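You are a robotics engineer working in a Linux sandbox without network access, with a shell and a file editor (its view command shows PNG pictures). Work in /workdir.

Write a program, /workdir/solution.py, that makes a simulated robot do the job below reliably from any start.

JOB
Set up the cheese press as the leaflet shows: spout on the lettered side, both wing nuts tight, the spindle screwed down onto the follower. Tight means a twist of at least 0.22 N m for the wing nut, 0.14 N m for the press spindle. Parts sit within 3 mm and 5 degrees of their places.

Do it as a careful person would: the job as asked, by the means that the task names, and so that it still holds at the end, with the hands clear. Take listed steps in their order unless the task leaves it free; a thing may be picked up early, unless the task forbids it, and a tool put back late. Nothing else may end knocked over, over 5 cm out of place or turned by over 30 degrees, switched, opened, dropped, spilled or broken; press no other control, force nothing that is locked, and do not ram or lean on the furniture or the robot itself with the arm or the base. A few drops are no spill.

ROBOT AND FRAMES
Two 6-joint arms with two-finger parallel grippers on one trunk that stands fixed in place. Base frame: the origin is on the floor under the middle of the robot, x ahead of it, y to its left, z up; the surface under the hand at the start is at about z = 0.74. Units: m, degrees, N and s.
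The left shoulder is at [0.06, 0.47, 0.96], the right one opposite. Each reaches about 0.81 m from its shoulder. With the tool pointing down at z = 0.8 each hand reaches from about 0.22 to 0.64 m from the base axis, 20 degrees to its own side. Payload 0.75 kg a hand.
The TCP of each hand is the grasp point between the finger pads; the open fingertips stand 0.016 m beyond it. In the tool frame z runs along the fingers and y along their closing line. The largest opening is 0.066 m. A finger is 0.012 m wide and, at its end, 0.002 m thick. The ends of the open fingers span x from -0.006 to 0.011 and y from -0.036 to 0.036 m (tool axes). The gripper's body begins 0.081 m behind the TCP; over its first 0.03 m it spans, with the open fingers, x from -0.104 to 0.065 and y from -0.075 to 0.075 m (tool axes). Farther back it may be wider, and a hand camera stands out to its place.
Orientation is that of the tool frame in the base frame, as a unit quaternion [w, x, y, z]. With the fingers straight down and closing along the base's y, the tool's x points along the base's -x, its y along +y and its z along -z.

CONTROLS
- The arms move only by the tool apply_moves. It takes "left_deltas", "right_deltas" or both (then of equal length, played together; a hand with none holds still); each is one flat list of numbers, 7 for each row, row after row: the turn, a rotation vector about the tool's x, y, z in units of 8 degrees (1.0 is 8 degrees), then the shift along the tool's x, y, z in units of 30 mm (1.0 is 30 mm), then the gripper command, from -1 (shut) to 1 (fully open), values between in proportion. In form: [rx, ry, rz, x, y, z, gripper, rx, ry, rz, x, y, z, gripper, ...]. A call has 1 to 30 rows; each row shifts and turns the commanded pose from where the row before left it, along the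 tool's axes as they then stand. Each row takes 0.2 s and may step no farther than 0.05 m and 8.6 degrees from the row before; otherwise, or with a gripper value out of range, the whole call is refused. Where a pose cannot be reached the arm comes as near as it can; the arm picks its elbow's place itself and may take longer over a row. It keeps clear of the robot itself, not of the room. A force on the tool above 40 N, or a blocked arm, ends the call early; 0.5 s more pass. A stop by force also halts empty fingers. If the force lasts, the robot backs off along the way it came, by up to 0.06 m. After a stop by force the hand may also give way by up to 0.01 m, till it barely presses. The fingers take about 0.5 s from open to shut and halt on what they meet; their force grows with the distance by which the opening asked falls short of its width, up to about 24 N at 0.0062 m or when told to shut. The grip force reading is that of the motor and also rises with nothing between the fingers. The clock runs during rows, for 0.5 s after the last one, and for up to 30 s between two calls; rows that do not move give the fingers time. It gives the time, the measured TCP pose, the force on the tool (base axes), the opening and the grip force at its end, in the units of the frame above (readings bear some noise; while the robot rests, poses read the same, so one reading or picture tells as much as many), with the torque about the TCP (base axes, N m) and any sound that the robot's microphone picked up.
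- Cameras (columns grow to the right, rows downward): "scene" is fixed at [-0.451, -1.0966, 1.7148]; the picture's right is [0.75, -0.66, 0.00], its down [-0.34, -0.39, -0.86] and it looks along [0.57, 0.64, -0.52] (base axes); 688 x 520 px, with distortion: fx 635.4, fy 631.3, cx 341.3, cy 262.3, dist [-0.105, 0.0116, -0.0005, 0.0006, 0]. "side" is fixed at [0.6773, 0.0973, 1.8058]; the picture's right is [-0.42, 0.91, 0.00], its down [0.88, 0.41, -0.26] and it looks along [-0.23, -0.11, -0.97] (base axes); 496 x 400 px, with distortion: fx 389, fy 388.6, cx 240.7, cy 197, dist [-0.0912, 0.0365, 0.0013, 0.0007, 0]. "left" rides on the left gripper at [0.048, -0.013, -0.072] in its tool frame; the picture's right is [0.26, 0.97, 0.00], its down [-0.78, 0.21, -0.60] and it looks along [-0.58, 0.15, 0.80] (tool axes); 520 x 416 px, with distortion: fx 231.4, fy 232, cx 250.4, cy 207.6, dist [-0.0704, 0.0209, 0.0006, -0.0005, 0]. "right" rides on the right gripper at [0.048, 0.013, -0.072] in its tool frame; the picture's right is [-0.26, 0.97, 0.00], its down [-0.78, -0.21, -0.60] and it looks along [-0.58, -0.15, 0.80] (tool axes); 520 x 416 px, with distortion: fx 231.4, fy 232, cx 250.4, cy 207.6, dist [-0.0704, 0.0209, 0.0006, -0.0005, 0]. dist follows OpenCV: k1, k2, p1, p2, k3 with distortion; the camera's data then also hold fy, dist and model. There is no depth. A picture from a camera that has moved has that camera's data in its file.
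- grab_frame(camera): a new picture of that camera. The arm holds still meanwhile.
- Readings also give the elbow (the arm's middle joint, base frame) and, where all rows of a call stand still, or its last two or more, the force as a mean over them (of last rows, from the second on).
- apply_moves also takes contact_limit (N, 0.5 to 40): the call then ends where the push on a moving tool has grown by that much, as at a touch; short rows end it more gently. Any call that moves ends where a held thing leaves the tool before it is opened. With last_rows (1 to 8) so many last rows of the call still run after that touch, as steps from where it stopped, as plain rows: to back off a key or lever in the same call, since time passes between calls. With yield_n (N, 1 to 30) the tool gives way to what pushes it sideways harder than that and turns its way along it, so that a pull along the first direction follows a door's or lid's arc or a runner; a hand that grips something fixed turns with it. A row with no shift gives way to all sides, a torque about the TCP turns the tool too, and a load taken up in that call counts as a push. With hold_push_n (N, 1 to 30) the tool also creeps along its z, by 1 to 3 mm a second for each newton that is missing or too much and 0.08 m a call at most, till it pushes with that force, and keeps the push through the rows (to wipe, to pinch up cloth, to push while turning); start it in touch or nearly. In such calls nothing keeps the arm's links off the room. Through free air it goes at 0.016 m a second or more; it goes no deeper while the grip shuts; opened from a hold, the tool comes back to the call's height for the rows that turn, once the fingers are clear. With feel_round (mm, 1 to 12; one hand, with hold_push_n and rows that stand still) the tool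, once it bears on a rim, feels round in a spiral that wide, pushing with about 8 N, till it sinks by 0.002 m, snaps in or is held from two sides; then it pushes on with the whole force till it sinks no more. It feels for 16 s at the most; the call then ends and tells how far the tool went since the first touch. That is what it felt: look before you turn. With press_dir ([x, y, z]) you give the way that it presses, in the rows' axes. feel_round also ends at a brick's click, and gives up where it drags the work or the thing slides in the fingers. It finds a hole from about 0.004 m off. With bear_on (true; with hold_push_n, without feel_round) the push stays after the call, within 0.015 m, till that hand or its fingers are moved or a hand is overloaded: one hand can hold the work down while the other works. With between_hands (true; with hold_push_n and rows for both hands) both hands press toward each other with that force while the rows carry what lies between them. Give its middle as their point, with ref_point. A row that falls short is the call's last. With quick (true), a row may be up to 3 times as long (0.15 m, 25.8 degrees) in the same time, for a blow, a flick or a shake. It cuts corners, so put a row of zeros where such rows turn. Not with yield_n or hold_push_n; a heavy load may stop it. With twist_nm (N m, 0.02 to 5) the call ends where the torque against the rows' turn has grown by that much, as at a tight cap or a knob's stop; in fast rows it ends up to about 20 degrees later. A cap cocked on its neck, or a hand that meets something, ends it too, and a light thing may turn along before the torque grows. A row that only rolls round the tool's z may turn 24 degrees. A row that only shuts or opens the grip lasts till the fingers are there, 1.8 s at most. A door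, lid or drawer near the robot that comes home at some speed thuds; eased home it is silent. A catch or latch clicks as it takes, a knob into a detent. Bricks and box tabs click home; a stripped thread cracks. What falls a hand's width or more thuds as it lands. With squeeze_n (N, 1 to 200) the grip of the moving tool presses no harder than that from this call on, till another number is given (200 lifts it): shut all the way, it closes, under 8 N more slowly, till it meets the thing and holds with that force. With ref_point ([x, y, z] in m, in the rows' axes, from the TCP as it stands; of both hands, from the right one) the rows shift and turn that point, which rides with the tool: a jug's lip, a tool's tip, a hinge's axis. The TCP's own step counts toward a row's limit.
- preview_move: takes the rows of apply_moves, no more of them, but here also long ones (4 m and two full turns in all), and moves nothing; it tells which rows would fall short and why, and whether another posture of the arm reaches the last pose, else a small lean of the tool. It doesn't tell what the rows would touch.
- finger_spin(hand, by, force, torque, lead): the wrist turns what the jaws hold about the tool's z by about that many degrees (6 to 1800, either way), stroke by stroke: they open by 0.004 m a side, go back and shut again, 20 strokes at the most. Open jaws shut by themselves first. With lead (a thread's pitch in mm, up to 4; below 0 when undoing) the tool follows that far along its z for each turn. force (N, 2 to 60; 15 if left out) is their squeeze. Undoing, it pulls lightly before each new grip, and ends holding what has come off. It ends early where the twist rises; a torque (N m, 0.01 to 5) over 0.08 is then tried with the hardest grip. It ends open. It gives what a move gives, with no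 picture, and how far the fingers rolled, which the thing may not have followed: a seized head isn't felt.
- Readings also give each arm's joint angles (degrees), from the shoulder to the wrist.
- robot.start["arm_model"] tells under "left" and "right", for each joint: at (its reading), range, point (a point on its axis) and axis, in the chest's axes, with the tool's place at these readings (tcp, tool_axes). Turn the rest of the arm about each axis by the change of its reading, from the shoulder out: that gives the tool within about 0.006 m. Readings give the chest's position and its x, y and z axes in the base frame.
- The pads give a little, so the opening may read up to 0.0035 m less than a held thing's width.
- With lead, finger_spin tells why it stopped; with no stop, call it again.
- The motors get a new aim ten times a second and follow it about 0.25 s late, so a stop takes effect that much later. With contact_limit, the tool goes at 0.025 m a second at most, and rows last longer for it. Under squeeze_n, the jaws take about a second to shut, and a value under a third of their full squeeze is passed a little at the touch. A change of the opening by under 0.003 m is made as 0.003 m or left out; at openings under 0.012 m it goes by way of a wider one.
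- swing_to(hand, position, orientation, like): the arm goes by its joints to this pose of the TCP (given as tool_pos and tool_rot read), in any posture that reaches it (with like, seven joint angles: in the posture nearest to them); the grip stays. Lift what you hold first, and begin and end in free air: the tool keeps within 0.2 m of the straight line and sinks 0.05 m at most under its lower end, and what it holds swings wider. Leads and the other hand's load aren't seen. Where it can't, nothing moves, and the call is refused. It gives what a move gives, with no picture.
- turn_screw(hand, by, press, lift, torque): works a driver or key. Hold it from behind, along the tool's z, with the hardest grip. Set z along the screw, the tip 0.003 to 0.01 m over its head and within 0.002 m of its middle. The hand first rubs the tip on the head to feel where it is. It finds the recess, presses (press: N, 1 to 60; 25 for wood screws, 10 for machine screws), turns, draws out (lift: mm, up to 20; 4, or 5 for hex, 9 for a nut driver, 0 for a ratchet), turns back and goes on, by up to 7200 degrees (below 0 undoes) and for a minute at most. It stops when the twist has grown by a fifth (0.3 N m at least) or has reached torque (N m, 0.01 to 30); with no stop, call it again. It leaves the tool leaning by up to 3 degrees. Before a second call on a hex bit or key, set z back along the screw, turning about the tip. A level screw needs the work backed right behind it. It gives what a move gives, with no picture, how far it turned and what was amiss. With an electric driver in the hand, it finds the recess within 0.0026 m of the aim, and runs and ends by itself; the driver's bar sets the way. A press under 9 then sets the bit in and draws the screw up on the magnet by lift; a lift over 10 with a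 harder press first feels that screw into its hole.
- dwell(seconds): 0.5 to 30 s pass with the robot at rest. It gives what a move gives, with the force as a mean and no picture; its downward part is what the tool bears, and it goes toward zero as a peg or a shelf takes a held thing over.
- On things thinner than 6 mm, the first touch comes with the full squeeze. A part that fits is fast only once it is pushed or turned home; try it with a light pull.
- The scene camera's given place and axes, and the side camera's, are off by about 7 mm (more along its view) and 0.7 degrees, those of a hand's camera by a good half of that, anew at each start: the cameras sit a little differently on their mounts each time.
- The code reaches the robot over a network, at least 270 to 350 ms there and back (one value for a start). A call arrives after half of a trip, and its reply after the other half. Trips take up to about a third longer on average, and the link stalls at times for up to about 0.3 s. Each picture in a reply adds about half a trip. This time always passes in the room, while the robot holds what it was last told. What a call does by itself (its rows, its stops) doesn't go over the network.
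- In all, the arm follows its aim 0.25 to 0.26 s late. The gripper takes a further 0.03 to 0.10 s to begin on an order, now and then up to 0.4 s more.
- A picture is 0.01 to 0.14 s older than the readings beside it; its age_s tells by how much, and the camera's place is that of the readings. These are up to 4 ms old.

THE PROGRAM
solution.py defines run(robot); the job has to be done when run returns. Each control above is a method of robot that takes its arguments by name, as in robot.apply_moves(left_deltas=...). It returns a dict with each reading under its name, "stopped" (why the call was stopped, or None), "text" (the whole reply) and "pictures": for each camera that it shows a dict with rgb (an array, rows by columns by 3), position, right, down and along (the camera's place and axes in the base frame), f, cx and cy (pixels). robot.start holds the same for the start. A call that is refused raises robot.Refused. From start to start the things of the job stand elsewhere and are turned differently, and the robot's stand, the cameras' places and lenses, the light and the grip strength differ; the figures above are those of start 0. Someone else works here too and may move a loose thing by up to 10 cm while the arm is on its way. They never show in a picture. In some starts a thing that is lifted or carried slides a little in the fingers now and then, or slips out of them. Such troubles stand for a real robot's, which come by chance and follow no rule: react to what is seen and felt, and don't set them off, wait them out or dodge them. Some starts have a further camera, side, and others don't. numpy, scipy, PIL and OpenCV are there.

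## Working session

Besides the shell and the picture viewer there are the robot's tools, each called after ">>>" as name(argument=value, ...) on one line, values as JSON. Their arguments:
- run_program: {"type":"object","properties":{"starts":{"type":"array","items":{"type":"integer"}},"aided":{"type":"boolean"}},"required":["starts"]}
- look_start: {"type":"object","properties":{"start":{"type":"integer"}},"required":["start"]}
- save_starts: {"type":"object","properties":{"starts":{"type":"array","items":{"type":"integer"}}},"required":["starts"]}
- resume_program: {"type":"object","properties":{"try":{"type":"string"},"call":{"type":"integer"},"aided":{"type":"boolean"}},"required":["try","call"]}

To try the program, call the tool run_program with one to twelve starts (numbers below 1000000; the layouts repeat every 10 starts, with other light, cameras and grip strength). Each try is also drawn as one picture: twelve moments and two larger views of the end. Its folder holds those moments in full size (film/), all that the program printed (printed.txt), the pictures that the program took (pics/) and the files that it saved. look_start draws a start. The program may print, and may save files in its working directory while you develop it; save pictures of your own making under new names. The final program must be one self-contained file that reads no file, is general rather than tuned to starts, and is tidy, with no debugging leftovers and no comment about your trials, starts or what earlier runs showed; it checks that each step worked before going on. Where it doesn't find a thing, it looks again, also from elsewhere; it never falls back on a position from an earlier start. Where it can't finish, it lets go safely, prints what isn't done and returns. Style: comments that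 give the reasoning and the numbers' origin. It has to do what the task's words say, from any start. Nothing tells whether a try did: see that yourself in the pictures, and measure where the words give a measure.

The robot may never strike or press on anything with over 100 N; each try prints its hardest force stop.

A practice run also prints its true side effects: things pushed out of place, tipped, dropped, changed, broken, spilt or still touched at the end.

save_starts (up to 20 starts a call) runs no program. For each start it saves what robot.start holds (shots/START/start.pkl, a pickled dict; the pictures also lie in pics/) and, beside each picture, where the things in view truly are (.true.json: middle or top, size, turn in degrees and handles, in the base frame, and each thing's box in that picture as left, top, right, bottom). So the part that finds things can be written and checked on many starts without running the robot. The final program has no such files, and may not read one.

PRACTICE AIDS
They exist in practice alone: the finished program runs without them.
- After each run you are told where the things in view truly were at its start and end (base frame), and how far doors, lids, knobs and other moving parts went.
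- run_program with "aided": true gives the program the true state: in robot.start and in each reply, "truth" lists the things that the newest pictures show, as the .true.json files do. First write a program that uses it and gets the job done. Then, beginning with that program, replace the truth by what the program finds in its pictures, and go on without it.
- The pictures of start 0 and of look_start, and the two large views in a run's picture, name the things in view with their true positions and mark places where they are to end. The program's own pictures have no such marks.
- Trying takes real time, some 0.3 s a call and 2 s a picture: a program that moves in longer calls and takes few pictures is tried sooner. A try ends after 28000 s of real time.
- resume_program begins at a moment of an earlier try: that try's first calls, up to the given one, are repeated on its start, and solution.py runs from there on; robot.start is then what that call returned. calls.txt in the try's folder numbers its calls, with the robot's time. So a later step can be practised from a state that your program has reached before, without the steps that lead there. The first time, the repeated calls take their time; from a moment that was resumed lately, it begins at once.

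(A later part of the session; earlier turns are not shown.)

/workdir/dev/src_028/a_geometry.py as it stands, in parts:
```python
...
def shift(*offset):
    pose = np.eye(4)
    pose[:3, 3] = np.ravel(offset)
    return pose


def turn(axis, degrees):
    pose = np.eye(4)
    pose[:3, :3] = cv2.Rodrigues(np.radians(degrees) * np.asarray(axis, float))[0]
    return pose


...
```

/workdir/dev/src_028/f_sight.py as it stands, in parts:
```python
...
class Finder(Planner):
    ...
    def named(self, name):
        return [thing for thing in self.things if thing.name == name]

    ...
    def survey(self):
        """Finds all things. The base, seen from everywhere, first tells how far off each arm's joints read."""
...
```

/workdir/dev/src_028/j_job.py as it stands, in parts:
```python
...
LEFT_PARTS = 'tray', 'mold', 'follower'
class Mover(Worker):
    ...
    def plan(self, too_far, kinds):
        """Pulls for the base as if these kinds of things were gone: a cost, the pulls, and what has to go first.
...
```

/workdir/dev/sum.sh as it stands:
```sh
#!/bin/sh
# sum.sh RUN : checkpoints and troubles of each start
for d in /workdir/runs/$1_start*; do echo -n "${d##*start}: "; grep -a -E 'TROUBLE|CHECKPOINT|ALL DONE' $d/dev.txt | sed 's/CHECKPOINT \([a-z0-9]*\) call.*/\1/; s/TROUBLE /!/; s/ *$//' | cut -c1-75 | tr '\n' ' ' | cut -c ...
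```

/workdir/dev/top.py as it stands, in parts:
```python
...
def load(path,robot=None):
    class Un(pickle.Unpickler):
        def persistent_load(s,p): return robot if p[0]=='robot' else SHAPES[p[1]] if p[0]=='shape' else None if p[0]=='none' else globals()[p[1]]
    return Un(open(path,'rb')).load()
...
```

>>> run_program(starts=[70,71,72,73,74,75,76,77,78,79,80,82], aided=true)

```text
start 70: the program ran to its end; ended at 2428 s after 1078 calls; force stops 0; side effects: none; picture: runs/028_start70/film.png
truly, at the start (base frame, m): cheese press base middle [0.55, 0.002, 0.843], turned -94.0 degrees; whey tray middle [0.504, 0.221, 0.75], turned -88.0 degrees; cheese mold middle [0.46, 0.389, 0.782], turned 69.0 degrees; wooden follower middle [0.605, 0.375, 0.762], turned -88.0 degrees; crossbar middle [0.355, 0.015, 0.75], turned 49.0 degrees; pillar tube middle [0.585, -0.22, 0.812], turned -90.0 degrees; press washer middle [0.473, -0.22, 0.762], turned -90.0 degrees; pillar tube middle [0.585, -0.29, 0.812], turned -90.0 degrees; press washer middle [0.473, -0.29, 0.762], turned -90.0 degrees; wing nut middle [0.663, -0.318, 0.749], turned -20.0 degrees; wing nut middle [0.4, -0.378, 0.749], turned 153.0 degrees; press spindle middle [0.639, -0.195, 0.772], turned -65.0 degrees; press parts board middle [0.53, -0.3, 0.762], turned -90.0 degrees
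truly, at the end (base frame, m): cheese press base middle [0.359, -0.049, 0.843], turned -31.0 degrees; whey tray middle [0.347, -0.068, 0.785], turned -31.0 degrees; cheese mold middle [0.36, -0.051, 0.821], turned 144.0 degrees; wooden follower middle [0.361, -0.052, 0.859], turned 127.0 degrees; crossbar middle [0.359, -0.05, 0.909], turned -32.0 degrees; pillar tube middle [0.44, -0.099, 0.837], turned -65.0 degrees; press washer middle [0.44, -0.1, 0.921], turned -168.0 degrees; pillar tube middle [0.278, 0.0, 0.837], turned -101.0 degrees; press washer middle [0.277, 0.001, 0.921], turned -124.0 degrees; wing nut middle [0.44, -0.099, 0.935], turned -150.0 degrees; wing nut middle [0.278, 0.0, 0.935], turned 107.0 degrees; press spindle middle [0.359, -0.05, 0.919], turned 160.0 degrees; press parts board middle [0.527, -0.301, 0.762], turned -90.0 degrees

start 71: the program ran to its end; ended at 2242 s after 1013 calls; force stops 0; side effects: none; picture: runs/028_start71/film.png
truly, at the start (base frame, m): cheese press base middle [0.53, -0.023, 0.843], turned 154.0 degrees; whey tray middle [0.571, 0.201, 0.75], turned -88.0 degrees; cheese mold middle [0.315, 0.216, 0.782], turned 128.0 degrees; wooden follower middle [0.619, 0.355, 0.762], turned 91.0 degrees; crossbar middle [0.3, -0.079, 0.75], turned 102.0 degrees; pillar tube middle [0.601, -0.25, 0.812], turned -94.0 degrees; press washer middle [0.49, -0.242, 0.762], turned -94.0 degrees; pillar tube middle [0.597, -0.319, 0.812], turned -94.0 degrees; press washer middle [0.485, -0.312, 0.762], turned -94.0 degrees; wing nut middle [0.605, -0.435, 0.759], turned -11.0 degrees; wing nut middle [0.403, -0.24, 0.749], turned -108.0 degrees; press spindle middle [0.4, -0.396, 0.762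], turned -94.0 degrees; press parts board middle [0.541, -0.326, 0.762], turned -94.0 degrees
truly, at the end (base frame, m): cheese press base middle [0.351, -0.04, 0.843], turned 145.0 degrees; whey tray middle [0.363, -0.023, 0.785], turned 145.0 degrees; cheese mold middle [0.352, -0.042, 0.821], turned -147.0 degrees; wooden follower middle [0.353, -0.043, 0.859], turned 25.0 degrees; crossbar middle [0.352, -0.04, 0.909], turned -35.0 degrees; pillar tube middle [0.274, 0.015, 0.837], turned -49.0 degrees; press washer middle [0.274, 0.015, 0.921], turned -6.0 degrees; pillar tube middle [0.429, -0.095, 0.837], turned -116.0 degrees; press washer middle [0.429, -0.095, 0.921], turned 53.0 degrees; wing nut middle [0.274, 0.014, 0.935], turned 139.0 degrees; wing nut middle [0.429, -0.095, 0.935], turned 175.0 degrees; press spindle middle [0.352, -0.04, 0.92], turned -89.0 degrees; press parts board middle [0.538, -0.327, 0.762], turned -93.0 degrees

start 72: the program ran to its end; ended at 2739 s after 1239 calls; force stops 0; side effects: none; picture: runs/028_start72/film.png
truly, at the start (base frame, m): cheese press base middle [0.539, -0.033, 0.843], turned -90.0 degrees; whey tray middle [0.357, 0.192, 0.75], turned -101.0 degrees; cheese mold middle [0.44, 0.388, 0.782], turned -68.0 degrees; wooden follower middle [0.671, 0.31, 0.762], turned 50.0 degrees; crossbar middle [0.37, -0.021, 0.75], turned -86.0 degrees; pillar tube middle [0.567, -0.215, 0.812], turned -93.0 degrees; press washer middle [0.456, -0.209, 0.762], turned -93.0 degrees; pillar tube middle [0.564, -0.285, 0.812], turned -93.0 degrees; press washer middle [0.452, -0.279, 0.762], turned -93.0 degrees; wing nut middle [0.367, -0.292, 0.749], turned 97.0 degrees; wing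 nut middle [0.544, -0.472, 0.749], turned -160.0 degrees; press spindle middle [0.684, -0.16, 0.762], turned -162.0 degrees; press parts board middle [0.508, -0.292, 0.762], turned -93.0 degrees
truly, at the end (base frame, m): cheese press base middle [0.367, -0.045, 0.843], turned 138.0 degrees; whey tray middle [0.382, -0.029, 0.785], turned 138.0 degrees; cheese mold middle [0.369, -0.047, 0.821], turned -26.0 degrees; wooden follower middle [0.369, -0.048, 0.859], turned -19.0 degrees; crossbar middle [0.366, -0.045, 0.909], turned 138.0 degrees; pillar tube middle [0.295, 0.018, 0.837], turned -57.0 degrees; press washer middle [0.295, 0.018, 0.921], turned 173.0 degrees; pillar tube middle [0.437, -0.108, 0.837], turned -141.0 degrees; press washer middle [0.437, -0.107, 0.921], turned 59.0 degrees; wing nut middle [0.438, -0.108, 0.935], turned -160.0 degrees; wing nut middle [0.295, 0.018, 0.935], turned 134.0 degrees; press spindle middle [0.366, -0.045, 0.919], turned 179.0 degrees; press parts board middle [0.507, -0.293, 0.762], turned -93.0 degrees

start 73: the program did not end by itself; ended at 206 s after 64 calls; force stops 0; side effects: none; picture: runs/028_start73/film.png
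truly, at the start (base frame, m): cheese press base middle [0.537, -0.013, 0.843], turned -91.0 degrees; whey tray middle [0.379, 0.225, 0.75], turned -178.0 degrees; cheese mold middle [0.481, 0.414, 0.782], turned -151.0 degrees; wooden follower middle [0.711, 0.35, 0.762], turned 80.0 degrees; crossbar middle [0.308, -0.192, 0.75], turned 124.0 degrees; pillar tube middle [0.585, -0.231, 0.812], turned -89.0 degrees; press washer middle [0.473, -0.234, 0.762], turned -89.0 degrees; pillar tube middle [0.587, -0.301, 0.812], turned -89.0 degrees; press washer middle [0.475, -0.304, 0.762], turned -89.0 degrees; wing nut middle [0.456, -0.191, 0.749], turned -19.0 degrees; wing nut middle [0.663, -0.248, 0.749], turned 0.0 degrees; press spindle middle [0.609, -0.426, 0.754], turned -115.0 degrees; press parts board middle [0.532, -0.313, 0.762], turned -89.0 degrees
truly, at the end (base frame, m): cheese press base middle [0.537, -0.013, 0.843], turned -91.0 degrees; whey tray middle [0.379, 0.225, 0.75], turned -178.0 degrees; cheese mold middle [0.481, 0.414, 0.782], turned -151.0 degrees; wooden follower middle [0.711, 0.35, 0.762], turned 80.0 degrees; crossbar middle [0.463, -0.535, 0.75], turned -25.0 degrees; pillar tube middle [0.585, -0.231, 0.812], turned -89.0 degrees; press washer middle [0.473, -0.234, 0.762], turned -89.0 degrees; pillar tube middle [0.587, -0.301, 0.812], turned -89.0 degrees; press washer middle [0.475, -0.304, 0.762], turned -89.0 degrees; wing nut middle [0.456, -0.191, 0.749], turned -19.0 degrees; wing nut middle [0.663, -0.248, 0.749], turned 0.0 degrees; press spindle middle [0.609, -0.426, 0.754], turned -115.0 degrees; press parts board middle [0.532, -0.313, 0.762], turned -89.0 degrees

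start 74: the program ran to its end; ended at 2504 s after 1114 calls; force stops 0; side effects: none; picture: runs/028_start74/film.png
truly, at the start (base frame, m): cheese press base middle [0.558, -0.011, 0.843], turned 79.0 degrees; whey tray middle [0.572, 0.209, 0.75], turned 90.0 degrees; cheese mold middle [0.396, 0.352, 0.782], turned -52.0 degrees; wooden follower middle [0.676, 0.401, 0.762], turned 146.0 degrees; crossbar middle [0.315, 0.024, 0.75], turned 124.0 degrees; pillar tube middle [0.585, -0.22, 0.812], turned -90.0 degrees; press washer middle [0.473, -0.22, 0.762], turned -90.0 degrees; pillar tube middle [0.585, -0.29, 0.812], turned -90.0 degrees; press washer middle [0.473, -0.29, 0.762], turned -90.0 degrees; wing nut middle [0.388, -0.262, 0.749], turned 80.0 degrees; wing nut middle [0.609, -0.448, 0.749], turned 102.0 degrees; press spindle middle [0.673, -0.207, 0.762], turned 64.0 degrees; press parts board middle [0.53, -0.3, 0.762], turned -90.0 degrees
truly, at the end (base frame, m): cheese press base middle [0.352, -0.057, 0.843], turned 152.0 degrees; whey tray middle [0.363, -0.039, 0.785], turned 153.0 degrees; cheese mold middle [0.353, -0.059, 0.821], turned 19.0 degrees; wooden follower middle [0.354, -0.061, 0.859], turned 71.0 degrees; crossbar middle [0.353, -0.058, 0.909], turned 152.0 degrees; pillar tube middle [0.268, -0.014, 0.837], turned -38.0 degrees; press washer middle [0.268, -0.013, 0.921], turned -100.0 degrees; pillar tube middle [0.436, -0.101, 0.837], turned -98.0 degrees; press washer middle [0.436, -0.101, 0.921], turned -169.0 degrees; wing nut middle [0.437, -0.102, 0.935], turned 170.0 degrees; wing nut middle [0.268, -0.013, 0.935], turned 98.0 degrees; press spindle middle [0.353, -0.058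, 0.919], turned -110.0 degrees; press parts board middle [0.527, -0.301, 0.762], turned -90.0 degrees

start 75: the program ran to its end; ended at 2507 s after 1156 calls; force stops 0; side effects: none; picture: runs/028_start75/film.png
truly, at the start (base frame, m): cheese press base middle [0.571, 0.032, 0.843], turned -179.0 degrees; whey tray middle [0.389, 0.267, 0.75], turned -28.0 degrees; cheese mold middle [0.466, 0.469, 0.782], turned -2.0 degrees; wooden follower middle [0.614, 0.251, 0.762], turned 161.0 degrees; crossbar middle [0.372, 0.027, 0.75], turned -104.0 degrees; pillar tube middle [0.558, -0.228, 0.812], turned -101.0 degrees; press washer middle [0.447, -0.207, 0.762], turned -101.0 degrees; pillar tube middle [0.545, -0.297, 0.812], turned -101.0 degrees; press washer middle [0.435, -0.276, 0.762], turned -101.0 degrees; wing nut middle [0.409, -0.154, 0.749], turned -141.0 degrees; wing nut middle [0.645, -0.203, 0.749], turned 94.0 degrees; press spindle middle [0.455, -0.352, 0.772], turned 107.0 degrees; press parts board middle [0.489, -0.297, 0.762], turned -101.0 degrees
truly, at the end (base frame, m): cheese press base middle [0.29, -0.103, 0.843], turned 89.0 degrees; whey tray middle [0.312, -0.105, 0.785], turned 88.0 degrees; cheese mold middle [0.29, -0.103, 0.821], turned -160.0 degrees; wooden follower middle [0.29, -0.105, 0.859], turned -156.0 degrees; crossbar middle [0.289, -0.104, 0.909], turned -91.0 degrees; pillar tube middle [0.291, -0.008, 0.837], turned -52.0 degrees; press washer middle [0.292, -0.008, 0.921], turned -71.0 degrees; pillar tube middle [0.288, -0.198, 0.837], turned -150.0 degrees; press washer middle [0.287, -0.198, 0.921], turned -111.0 degrees; wing nut middle [0.288, -0.198, 0.935],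 turned -153.0 degrees; wing nut middle [0.291, -0.008, 0.935], turned 92.0 degrees; press spindle middle [0.289, -0.104, 0.919], turned -138.0 degrees; press parts board middle [0.489, -0.297, 0.762], turned -101.0 degrees

start 76: the program ran to its end; ended at 2700 s after 1258 calls; force stops 0; side effects: none; picture: runs/028_start76/film.png
truly, at the start (base frame, m): cheese press base middle [0.547, 0.009, 0.843], turned -90.0 degrees; whey tray middle [0.5, 0.284, 0.75], turned -93.0 degrees; cheese mold middle [0.458, 0.434, 0.782], turned 146.0 degrees; wooden follower middle [0.743, 0.368, 0.762], turned -85.0 degrees; crossbar middle [0.379, 0.051, 0.75], turned -106.0 degrees; pillar tube middle [0.524, -0.209, 0.812], turned -94.0 degrees; press washer middle [0.412, -0.202, 0.762], turned -94.0 degrees; pillar tube middle [0.52, -0.279, 0.812], turned -94.0 degrees; press washer middle [0.408, -0.272, 0.762], turned -94.0 degrees; wing nut middle [0.357, -0.416, 0.749], turned 89.0 degrees; wing nut middle [0.621, -0.389, 0.749], turned 61.0 degrees; press spindle middle [0.316, -0.319, 0.754], turned 147.0 degrees; press parts board middle [0.464, -0.286, 0.762], turned -94.0 degrees
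truly, at the end (base frame, m): cheese press base middle [0.32, -0.058, 0.843], turned -3.0 degrees; whey tray middle [0.316, -0.079, 0.785], turned -4.0 degrees; cheese mold middle [0.317, -0.058, 0.821], turned -158.0 degrees; wooden follower middle [0.316, -0.056, 0.859], turned -177.0 degrees; crossbar middle [0.319, -0.058, 0.909], turned -4.0 degrees; pillar tube middle [0.414, -0.064, 0.837], turned -101.0 degrees; press washer middle [0.414, -0.064, 0.921], turned -35.0 degrees; pillar tube middle [0.225, -0.052, 0.837], turned -153.0 degrees; press washer middle [0.224, -0.052, 0.921], turned -109.0 degrees; wing nut middle [0.225, -0.052, 0.935], turned -166.0 degrees; wing nut middle [0.414, -0.064, 0.935], turned -169.0 degrees; press spindle middle [0.319, -0.058, 0.92], turned -93.0 degrees; press parts board middle [0.464, -0.287, 0.762], turned -94.0 degrees

start 77: the program ran to its end; ended at 2619 s after 1167 calls; force stops 0; side effects: none; picture: runs/028_start77/film.png
truly, at the start (base frame, m): cheese press base middle [0.538, 0.017, 0.843], turned -84.0 degrees; whey tray middle [0.442, 0.289, 0.75], turned -100.0 degrees; cheese mold middle [0.449, 0.437, 0.782], turned 172.0 degrees; wooden follower middle [0.614, 0.288, 0.762], turned -39.0 degrees; crossbar middle [0.306, -0.015, 0.75], turned 138.0 degrees; pillar tube middle [0.585, -0.17, 0.812], turned -90.0 degrees; press washer middle [0.473, -0.17, 0.762], turned -90.0 degrees; pillar tube middle [0.585, -0.24, 0.812], turned -90.0 degrees; press washer middle [0.473, -0.24, 0.762], turned -90.0 degrees; wing nut middle [0.599, -0.393, 0.749], turned 134.0 degrees; wing nut middle [0.404, -0.328, 0.749], turned 95.0 degrees; press spindle middle [0.503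, -0.388, 0.762], turned 106.0 degrees; press parts board middle [0.53, -0.25, 0.762], turned -90.0 degrees
truly, at the end (base frame, m): cheese press base middle [0.347, -0.022, 0.843], turned -37.0 degrees; whey tray middle [0.36, -0.005, 0.785], turned 143.0 degrees; cheese mold middle [0.347, -0.021, 0.821], turned -152.0 degrees; wooden follower middle [0.348, -0.021, 0.859], turned -113.0 degrees; crossbar middle [0.347, -0.023, 0.909], turned -37.0 degrees; pillar tube middle [0.27, 0.034, 0.837], turned -38.0 degrees; press washer middle [0.27, 0.035, 0.921], turned 177.0 degrees; pillar tube middle [0.423, -0.079, 0.837], turned -105.0 degrees; press washer middle [0.423, -0.079, 0.921], turned -56.0 degrees; wing nut middle [0.27, 0.035, 0.935], turned 106.0 degrees; wing nut middle [0.423, -0.079, 0.935], turned 165.0 degrees; press spindle middle [0.347, -0.023, 0.919], turned -19.0 degrees; press parts board middle [0.529, -0.25, 0.762], turned -90.0 degrees

start 78: the program ran to its end; ended at 1829 s after 846 calls; force stops 0; side effects: none; picture: runs/028_start78/film.png
truly, at the start (base frame, m): cheese press base middle [0.538, -0.023, 0.843], turned -133.0 degrees; whey tray middle [0.285, 0.144, 0.75], turned 84.0 degrees; cheese mold middle [0.385, 0.406, 0.782], turned -129.0 degrees; wooden follower middle [0.587, 0.329, 0.762], turned -27.0 degrees; crossbar middle [0.347, -0.095, 0.75], turned 88.0 degrees; pillar tube middle [0.598, -0.216, 0.812], turned -89.0 degrees; press washer middle [0.486, -0.218, 0.762], turned -89.0 degrees; pillar tube middle [0.599, -0.286, 0.812], turned -89.0 degrees; press washer middle [0.487, -0.288, 0.762], turned -89.0 degrees; wing nut middle [0.488, -0.465, 0.749], turned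 -62.0 degrees; wing nut middle [0.48, -0.399, 0.759], turned -164.0 degrees; press spindle middle [0.653, -0.303, 0.762], turned 142.0 degrees; press parts board middle [0.545, -0.297, 0.762], turned -89.0 degrees
truly, at the end (base frame, m): cheese press base middle [0.326, -0.068, 0.843], turned 177.0 degrees; whey tray middle [0.328, -0.047, 0.785], turned 177.0 degrees; cheese mold middle [0.327, -0.068, 0.821], turned -44.0 degrees; wooden follower middle [0.328, -0.069, 0.859], turned -58.0 degrees; crossbar middle [0.326, -0.067, 0.91], turned -3.0 degrees; pillar tube middle [0.231, -0.062, 0.837], turned -40.0 degrees; press washer middle [0.231, -0.062, 0.922], turned -18.0 degrees; pillar tube middle [0.421, -0.073, 0.837], turned -103.0 degrees; press washer middle [0.421, -0.073, 0.922], turned -25.0 degrees; wing nut middle [0.488, -0.465, 0.749], turned -62.0 degrees; wing nut middle [0.479, -0.399, 0.759], turned -163.0 degrees; press spindle middle [0.653, -0.303, 0.762], turned 142.0 degrees; press parts board middle [0.543, -0.297, 0.762], turned -88.0 degrees

start 79: the program ran to its end; ended at 1972 s after 888 calls; force stops 0; side effects: none; picture: runs/028_start79/film.png
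truly, at the start (base frame, m): cheese press base middle [0.563, -0.025, 0.843], turned -99.0 degrees; whey tray middle [0.442, 0.201, 0.75], turned -95.0 degrees; cheese mold middle [0.466, 0.391, 0.782], turned -44.0 degrees; wooden follower middle [0.603, 0.363, 0.762], turned 76.0 degrees; crossbar middle [0.328, -0.036, 0.75], turned -73.0 degrees; pillar tube middle [0.603, -0.209, 0.812], turned -88.0 degrees; press washer middle [0.491, -0.213, 0.762], turned -88.0 degrees; pillar tube middle [0.605, -0.279, 0.812], turned -88.0 degrees; press washer middle [0.494, -0.283, 0.762], turned -88.0 degrees; wing nut middle [0.488, -0.451, 0.749], turned 88.0 degrees; wing nut middle [0.574, -0.416, 0.748], turned 30.0 degrees; press spindle middle [0.694, -0.274, 0.754], turned 0.0 degrees; press parts board middle [0.551, -0.291, 0.762], turned -88.0 degrees
truly, at the end (base frame, m): cheese press base middle [0.344, -0.031, 0.843], turned -32.0 degrees; whey tray middle [0.353, -0.011, 0.785], turned 150.0 degrees; cheese mold middle [0.343, -0.029, 0.821], turned -130.0 degrees; wooden follower middle [0.343, -0.029, 0.859], turned 24.0 degrees; crossbar middle [0.344, -0.031, 0.91], turned 147.0 degrees; pillar tube middle [0.264, 0.02, 0.837], turned -36.0 degrees; press washer middle [0.263, 0.021, 0.922], turned -26.0 degrees; pillar tube middle [0.424, -0.082, 0.837], turned -114.0 degrees; press washer middle [0.423, -0.082, 0.921], turned 33.0 degrees; wing nut middle [0.424, -0.082, 0.935], turned -157.0 degrees; wing nut middle [0.58, -0.414, 0.748], turned 45.0 degrees; press spindle middle [0.694, -0.274, 0.754], turned 0.0 degrees; press parts board middle [0.548, -0.287, 0.762], turned -86.0 degrees

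start 80: the program ran to its end; ended at 2377 s after 1078 calls; force stops 0; side effects: none; picture: runs/028_start80/film.png
truly, at the start (base frame, m): cheese press base middle [0.55, 0.002, 0.843], turned -94.0 degrees; whey tray middle [0.504, 0.221, 0.75], turned -88.0 degrees; cheese mold middle [0.46, 0.389, 0.782], turned 69.0 degrees; wooden follower middle [0.605, 0.375, 0.762], turned -88.0 degrees; crossbar middle [0.355, 0.015, 0.75], turned 49.0 degrees; pillar tube middle [0.585, -0.22, 0.812], turned -90.0 degrees; press washer middle [0.473, -0.22, 0.762], turned -90.0 degrees; pillar tube middle [0.585, -0.29, 0.812], turned -90.0 degrees; press washer middle [0.473, -0.29, 0.762], turned -90.0 degrees; wing nut middle [0.663, -0.318, 0.749], turned -20.0 degrees; wing nut middle [0.4, -0.378, 0.749], turned 153.0 degrees; press spindle middle [0.639, -0.195, 0.772], turned -65.0 degrees; press parts board middle [0.53, -0.3, 0.762], turned -90.0 degrees
truly, at the end (base frame, m): cheese press base middle [0.355, -0.04, 0.843], turned -31.0 degrees; whey tray middle [0.365, -0.022, 0.785], turned 149.0 degrees; cheese mold middle [0.354, -0.04, 0.821], turned 122.0 degrees; wooden follower middle [0.355, -0.04, 0.859], turned 117.0 degrees; crossbar middle [0.355, -0.04, 0.909], turned -31.0 degrees; pillar tube middle [0.273, 0.009, 0.837], turned -33.0 degrees; press washer middle [0.273, 0.01, 0.921], turned -137.0 degrees; pillar tube middle [0.436, -0.089, 0.837], turned -124.0 degrees; press washer middle [0.436, -0.088, 0.921], turned -153.0 degrees; wing nut middle [0.273, 0.009, 0.935], turned 108.0 degrees; wing nut middle [0.436, -0.089, 0.935], turned -179.0 degrees; press spindle middle [0.355, -0.04, 0.919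], turned -139.0 degrees; press parts board middle [0.53, -0.3, 0.762], turned -90.0 degrees

start 82: the program did not end by itself; ended at 180 s after 61 calls; force stops 0; side effects: none; picture: runs/028_start82/film.png
truly, at the start (base frame, m): cheese press base middle [0.539, -0.033, 0.843], turned -90.0 degrees; whey tray middle [0.357, 0.192, 0.75], turned -101.0 degrees; cheese mold middle [0.44, 0.388, 0.782], turned -68.0 degrees; wooden follower middle [0.671, 0.31, 0.762], turned 50.0 degrees; crossbar middle [0.37, -0.021, 0.75], turned -86.0 degrees; pillar tube middle [0.567, -0.215, 0.812], turned -93.0 degrees; press washer middle [0.456, -0.209, 0.762], turned -93.0 degrees; pillar tube middle [0.564, -0.285, 0.812], turned -93.0 degrees; press washer middle [0.452, -0.279, 0.762], turned -93.0 degrees; wing nut middle [0.367, -0.292, 0.749], turned 97.0 degrees; wing nut middle [0.544, -0.472, 0.749], turned -160.0 degrees; press spindle middle [0.684, -0.16, 0.762], turned -162.0 degrees; press parts board middle [0.508, -0.292, 0.762], turned -93.0 degrees
truly, at the end (base frame, m): cheese press base middle [0.539, -0.033, 0.843], turned -90.0 degrees; whey tray middle [0.357, 0.192, 0.75], turned -101.0 degrees; cheese mold middle [0.44, 0.388, 0.782], turned -68.0 degrees; wooden follower middle [0.671, 0.31, 0.762], turned 50.0 degrees; crossbar middle [0.473, -0.582, 0.75], turned -176.0 degrees; pillar tube middle [0.567, -0.215, 0.812], turned -93.0 degrees; press washer middle [0.456, -0.209, 0.762], turned -93.0 degrees; pillar tube middle [0.564, -0.285, 0.812], turned -93.0 degrees; press washer middle [0.452, -0.279, 0.762], turned -93.0 degrees; wing nut middle [0.367, -0.292, 0.749], turned 97.0 degrees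; wing nut middle [0.544, -0.472, 0.749], turned -160.0 degrees; press spindle middle [0.684, -0.16, 0.762], turned -162.0 degrees; press parts board middle [0.508, -0.292, 0.762], turned -93.0 degrees
```

```bash
cd /workdir; sh dev/sum.sh 028 | grep . | sed 's/\] /]/g' | cut -c1-420; for s in 73 82; do echo == $s; tail -5 runs/028_start$s/printed.txt | cut -c1-300; tail -6 runs/028_start$s/dev.txt | cut -c1-200; tail -2 runs/028_start$s/calls.txt | cut -c1-200; done
```

```text
70: [30]found [38]survey [140]!no free way for the right hand [168]nearleft [209]tray [212]!the mold is not where it was [267]mold [306]filled [306]near [378]tube1 [467]tubes [530]bar [574]washer1 [620]washers [769]nut1 [937]nuts [1075]spindle [1075]ALL DONE 
71: [30]found [40]survey [138]nearleft [170]tray [202]mold [243]filled [243]near [328]tube1 [416]tubes [471]bar [511]washer1 [555]washers [703]nut1 [860]nuts [1010]spindle [1010]ALL DONE 
72: [30]found [38]survey [183]nearleft [232]tray [277]mold [400]filled [400]near [471]tube1 [557]tubes [598]bar [634]washer1 [681]washers [820]nut1 [1002]nuts [1061]!the spindle is nowhere to be seen [1236]spindle [1236]ALL DONE 
73: [30]found [41]survey 
74: [30]found [36]survey [146]nearleft [158]!the fingers closed to 11.0 mm on the tray [218]tray [253]mold [293]filled [293]near [377]tube1 [457]tubes [518]bar [559]washer1 [600]washers [762]nut1 [954]nuts [1111]spindle [1111]ALL DONE 
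75: [30]found [35]survey [219]nearleft [223]!the tray is not where it was [263]tray [300]mold [350]filled [350]near [437]tube1 [549]tubes [598]bar [642]washer1 [681]washers [824]nut1 [1012]nuts [1153]spindle [1153]ALL DONE 
76: [30]found [38]survey [41]!the crossbar is not where it was [186]nearleft [224]tray [262]mold [301]filled [354]near [449]tube1 [532]tubes [579]bar [621]washer1 [660]washers [838]nut1 [1026]nuts [1255]spindle [1255]ALL DONE 
77: [30]found [41]survey [217]nearleft [256]tray [286]mold [325]filled [325]near [408]tube1 [527]tubes [577]bar [614]washer1 [665]washers [828]nut1 [1011]nuts [1018]!the spindle is not where it was [1165]spindle [1165]ALL DONE 
78: [30]found [39]survey [44]!the crossbar is not where it was [166]nearleft [210]tray [246]mold [255]!the follower slipped out of the fingers [270]!the follower slipped out of the fingers [318]filled [318]near [395]tube1 [477]tubes [528]bar [569]washer1 [599]!the washer slipped out of the fingers [664]!the washer is nowhere to be seen [726]!the washer is nowhere to be seen [785]!the washer is nowhere to be seen [845
79: [30]found [41]survey [72]!the fingers closed to 11.2 mm on the tray [88]!the fingers closed to 11.2 mm on the tray [104]!the fingers closed to 11.2 mm on the tray [214]nearleft [226]!the tray slipped out of the fingers [268]tray [279]!the mold slipped out of the fingers [292]!the mold is not where it was [334]mold [425]filled [425]near [491]tube1 [567]tubes [615]bar [653]washer1 [695]washers [849]nut1 [853]!no gr
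80: [30]found [38]survey [140]nearleft [175]tray [206]mold [244]filled [244]near [318]tube1 [388]tubes [443]bar [485]washer1 [525]washers [676]nut1 [845]nuts [1075]spindle [1075]ALL DONE 
82: [30]found [38]survey 
== 73
[55] look 7 right  boa81 spi55 cro100
[56] down [-0.1  0.5 -1.5] [0.2 0.2 0.7] [ 1.6 -0.5  3.3] TRUE [0.463, -0.535] z0-21 yaw-25 tilt0
[62] look 8 right  boa100 spi68 cro100
[64] look 9 right  cro98
[64] top crossbar 34 1.0 0.2781217543034856 TRUE [0.463, -0.535] z0-20 yaw-25 tilt0
[64] found 0 [ 0.4607 -0.5397  0.7386] TRUE [0.463, -0.535] z0-20 yaw-25 tilt0
63 204.9 s apply_moves
64 205.2 s grab_frame
== 82
[52] look 6 right  cro100
[53] down [-1.3  0.2 -1.7] [-0.1 -0.2  0.1] [ 1.3 -0.7  2.4] TRUE [0.474, -0.581] z0-22 yaw-175 tilt1
[59] look 7 right  boa94 tub95 nut69 cro100
[61] look 8 right  boa96 nut69 cro99
[61] top crossbar 34 1.0 1.0906441747642455 TRUE [0.473, -0.582] z0-20 yaw-176 tilt0
[61] found 0 [ 0.4776 -0.5815  0.7374] TRUE [0.473, -0.582] z0-20 yaw-176 tilt0
60 179.5 s apply_moves
61 179.8 s grab_frame
```

```bash
cd /workdir; ls -la --time-style=full-iso runs/028_start73 runs/028_start82 | cut -c24-100 | grep -v "^$"; cat src/h_drag.py; cat > dev/u9.py <<'EOF'
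from top import *
import resource
for run,pose in (('028_start73',shift(.4607,-.5397,.7386)@turn(Z,-25)),('028_start82',shift(.4776,-.5815,.7374)@turn(Z,-176))):
    J=load(f'/workdir/runs/{run}/survey.state');J.left.partner,J.right.partner=J.right,J.left;J.named('crossbar')[0].local=pose
    for kinds in (['crossbar'],['crossbar',*LEFT_PARTS]):
        t=time.time();J.plan(too_far_from_both,kinds);print(time.time()-t,'s',resource.getrusage(0).ru_maxrss/1e3,'MB',flush=True)
EOF
cd dev; timeout 200 python3 u9.py
```

```text
ent    4096 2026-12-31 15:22:15.426521944 +0000 .
ent    4096 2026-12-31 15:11:18.194497922 +0000 ..
ent    1406 1970-01-01 00:00:00.000000000 +0000 calls.txt
ent    1312 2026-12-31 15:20:53.654518955 +0000 dev.txt
ent    4096 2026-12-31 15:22:14.986521928 +0000 film
ent 1255721 1970-01-01 00:00:00.000000000 +0000 film.png
ent  174648 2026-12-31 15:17:57.758512526 +0000 found.state
ent    4096 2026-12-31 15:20:53.510518950 +0000 o
ent    4096 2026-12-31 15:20:52.519058448 +0000 pics
ent       0 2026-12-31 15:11:18.554497936 +0000 printed.txt
ent  131627 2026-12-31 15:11:18.203714210 +0000 solution.py
ent  203879 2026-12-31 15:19:28.054515826 +0000 survey.state
ent    4096 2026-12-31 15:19:40.658516287 +0000 .
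ent    4096 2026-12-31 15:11:18.194497922 +0000 ..
ent    1338 1970-01-01 00:00:00.000000000 +0000 calls.txt
ent     957 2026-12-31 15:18:47.538514346 +0000 dev.txt
ent    4096 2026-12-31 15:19:40.555849497 +0000 film
ent 1235029 1970-01-01 00:00:00.000000000 +0000 film.png
ent  174646 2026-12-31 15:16:43.990685312 +0000 found.state
ent    4096 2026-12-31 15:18:47.474514343 +0000 o
ent    4096 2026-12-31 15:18:46.640590231 +0000 pics
ent       0 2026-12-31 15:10:40.418496542 +0000 printed.txt
ent  131627 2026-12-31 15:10:40.017963596 +0000 solution.py
ent  203877 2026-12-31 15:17:34.402511673 +0000 survey.state
# ------------------------------------------------------- bringing the base near

# Pulled by one rod, the base trails like a cart whose axle lies this far behind that rod (measured).
TRAIL = 0.209
# How far from its shoulder an upright tool gets over the nuts with ease, and at all. The filled mold is the
# heaviest part; 12 cm beyond the third distance the shoulder cannot lift it.
UPRIGHT_REACH, UPRIGHT_LIMIT, LADEN_REACH = 0.53, 0.552, 0.55


def ground_points(things):
    """Points along the things' outlines on the table, a centimetre apart, and a few inside."""
    points = []
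    for thing in things:
        skin = place(thing.pose, thing.shape.skin)[:, :2]
        corners = skin[np.resize(hull := ConvexHull(skin).vertices, len(hull) + 1)]
        along = np.r_[0, np.cumsum(norm(np.diff(corners, axis=0), axis=1))]
        outline = np.array([np.interp(np.arange(0, along[-1], 0.01), along, axis) for axis in corners.T]).T
        points += [outline, (outline[::6] + outline.mean(0)) / 2]
    return np.vstack(points)


def base_room(rods, points, platform=True):
    """For pairs of rod places (n, 2, 2), the base's distance from the points and the robot's platform."""
    middle, along = rods.mean(1), (rods[:, 1] - rods[:, 0]) / (2 * ROD_X)
    across = along[:, ::-1] * [-1, 1]
    out = [np.maximum(abs(way @ points.T - (way * middle).sum(1)[:, None]) - half, 0)
           for way, half in zip((along, across), BASE_HALF)]
    rear = middle[:, 0] - np.maximum(BASE_HALF[0] * abs(along[:, 0]) + BASE_HALF[1] * abs(across[:, 0]),
                                     SPOUT_LENGTH * across[:, 0] + 0.014 * abs(along[:, 0]))
    return np.minimum(np.hypot(*out).min(1), rear - PLATFORM_EDGE if platform else np.inf)


def too_far_from_right(rods):
    """The right hand works on both rods."""
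    return np.maximum(norm(rods - SHOULDER['right'][:2], axis=2).max(1) - UPRIGHT_REACH, 0)


def too_far_from_both(rods):
    """The left hand works on the base's middle."""
    return 0.4 * np.maximum(norm(rods.mean(1) - SHOULDER['left'][:2], axis=1) - LADEN_REACH, 0) + too_far_from_right(rods)


def dragged(rods, pulled, steps):
    """The rods' places after each of the steps (n, 2), by which the rod with that index (n) is pulled."""
    every = np.arange(len(rods))
    hitch = rods[every, pulled]
    axle = hitch + (rods[every, 1 - pulled] - hitch) * TRAIL / (2 * ROD_X)
    for step in steps:
        hitch = hitch + step
        back = (axle - hitch) / norm(axle - hitch, axis=1, keepdims=True)
        axle, rods = hitch + TRAIL * back, rods.copy()
        rods[every, pulled], rods[every, 1 - pulled] = hitch, hitch + 2 * ROD_X * back
        yield rods


def can_pull(rods, pulled, laden):
    """For each shoulder, whether a leaning tool gets at the rod; it cannot lean over the mold."""
    hitch = rods[np.arange(len(rods)), pulled]
    arms = hitch - np.array([shoulder[None, :2] for shoulder in SHOULDER.values()])
    reach = norm(arms, axis=2)
    behind = (arms * (hitch - rods.mean(1))).sum(2) / (reach * ROD_X)
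    return (reach > 0.25) & (reach < 0.69) & ((behind < 0.6) | (not laden))


def plan_drags(start, points, too_far, laden, possible):
    """A beam search for a few straight pulls: a list of (rod index, the places that both rods pass).

    The costly test whether a hand can make the pull is put to the first one only."""
    def misfit(rods):
        return too_far(rods) + 0.5 * np.maximum(0.03 - base_room(rods, points), 0) + (base_room(rods, points) < 0.008)

    moves = np.array([(k, length * np.cos(a), length * np.sin(a)) for k in (0, 1)
                      for a in np.arange(24) * np.pi / 12 for length in (0.02, 0.04, 0.07, 0.1, 0.14, 0.19, 0.25)])
    grid = np.mgrid[0.27:0.52:0.012, -0.22:0.15:0.02, 0:2 * np.pi:np.pi / 12].reshape(3, -1).T
    goals = grid[:, None, :2] + np.c_[np.cos(grid[:, 2]), np.sin(grid[:, 2])][:, None] * [[-ROD_X], [ROD_X]]
    misfits = misfit(goals)
    goals = cKDTree(goals[misfits < misfits.min() + 0.004].reshape(-1, 4))
    beam, plans, found = start[None], [[]], [(misfit(start[None])[0], [])]
    for count in range(1, 7):
        # Each further pull has to gain 6 mm.
        if min(score for score, _ in found) < misfits.min() + 0.006 * count:
            break
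        parent, move = np.repeat(np.arange(len(beam)), len(moves)), np.tile(moves, (len(beam), 1))
        pulled = move[:, 0].astype(int)
        # Pushing would jack-knife.
        keep = ((beam[parent, pulled] - beam[parent, 1 - pulled]) * move[:, 1:]).sum(1) > -0.7 * ROD_X * norm(move[:, 1:], axis=1)
        parent, move, pulled = parent[keep], move[keep], pulled[keep]
        ways = np.array(list(dragged(beam[parent], pulled, [move[:, 1:] / 10] * 10)))
        needed = np.clip(base_room(beam, points)[parent] - 0.0005, 0.002, 0.018)
        free = np.flatnonzero(np.all([base_room(rods, points) > needed for rods in ways[1::2]], 0)
                              & (can_pull(beam[parent], pulled, laden) & can_pull(ways[-1], pulled, laden)).any(0))
        order = free[np.argsort(goals.query(ways[-1, free].reshape(-1, 4))[0])]
        order = order[np.sort(np.unique((ways[-1, order] / 0.025).round(), axis=0, return_index=True)[1])][:120]
        if not len(order):
            break
        beam, plans = ways[-1, order], [plans[parent[k]] + [(pulled[k], ways[:, k])] for k in order]
        found += zip(misfit(beam) + 0.006 * count, plans)
    tested = set()
    for _, plan in sorted(found, key=lambda scored: scored[0]):
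        if not plan or plan[0][1].tobytes() not in tested and possible(*plan[0]):
            return plan
        tested.add(plan[0][1].tobytes())


plan ['crossbar'] [0.0192] [(1, array([ 0.497, -0.024])), (1, array([0.341, 0.029])), (0, array([ 0.35 , -0.051]))] []
3.6285243034362793 s 366.832 MB
plan ['crossbar', 'tray', 'mold', 'follower'] [0.0225] [(0, array([0.517, 0.003])), (0, array([ 0.35 , -0.006])), (1, array([ 0.358, -0.032]))] ['tray']
2.480562686920166 s 366.832 MB
plan ['crossbar'] [0.0176] [(1, array([ 0.382, -0.016])), (0, array([ 0.396, -0.07 ])), (1, array([ 0.363, -0.013])), (0, array([ 0.351, -0.031]))] []
4.62057638168335 s 382.224 MB
plan ['crossbar', 'tray', 'mold', 'follower'] [0.0146] [(1, array([ 0.382, -0.016])), (1, array([0.368, 0.037])), (0, array([ 0.35 , -0.039]))] ['tray']
3.1165196895599365 s 382.224 MB
```

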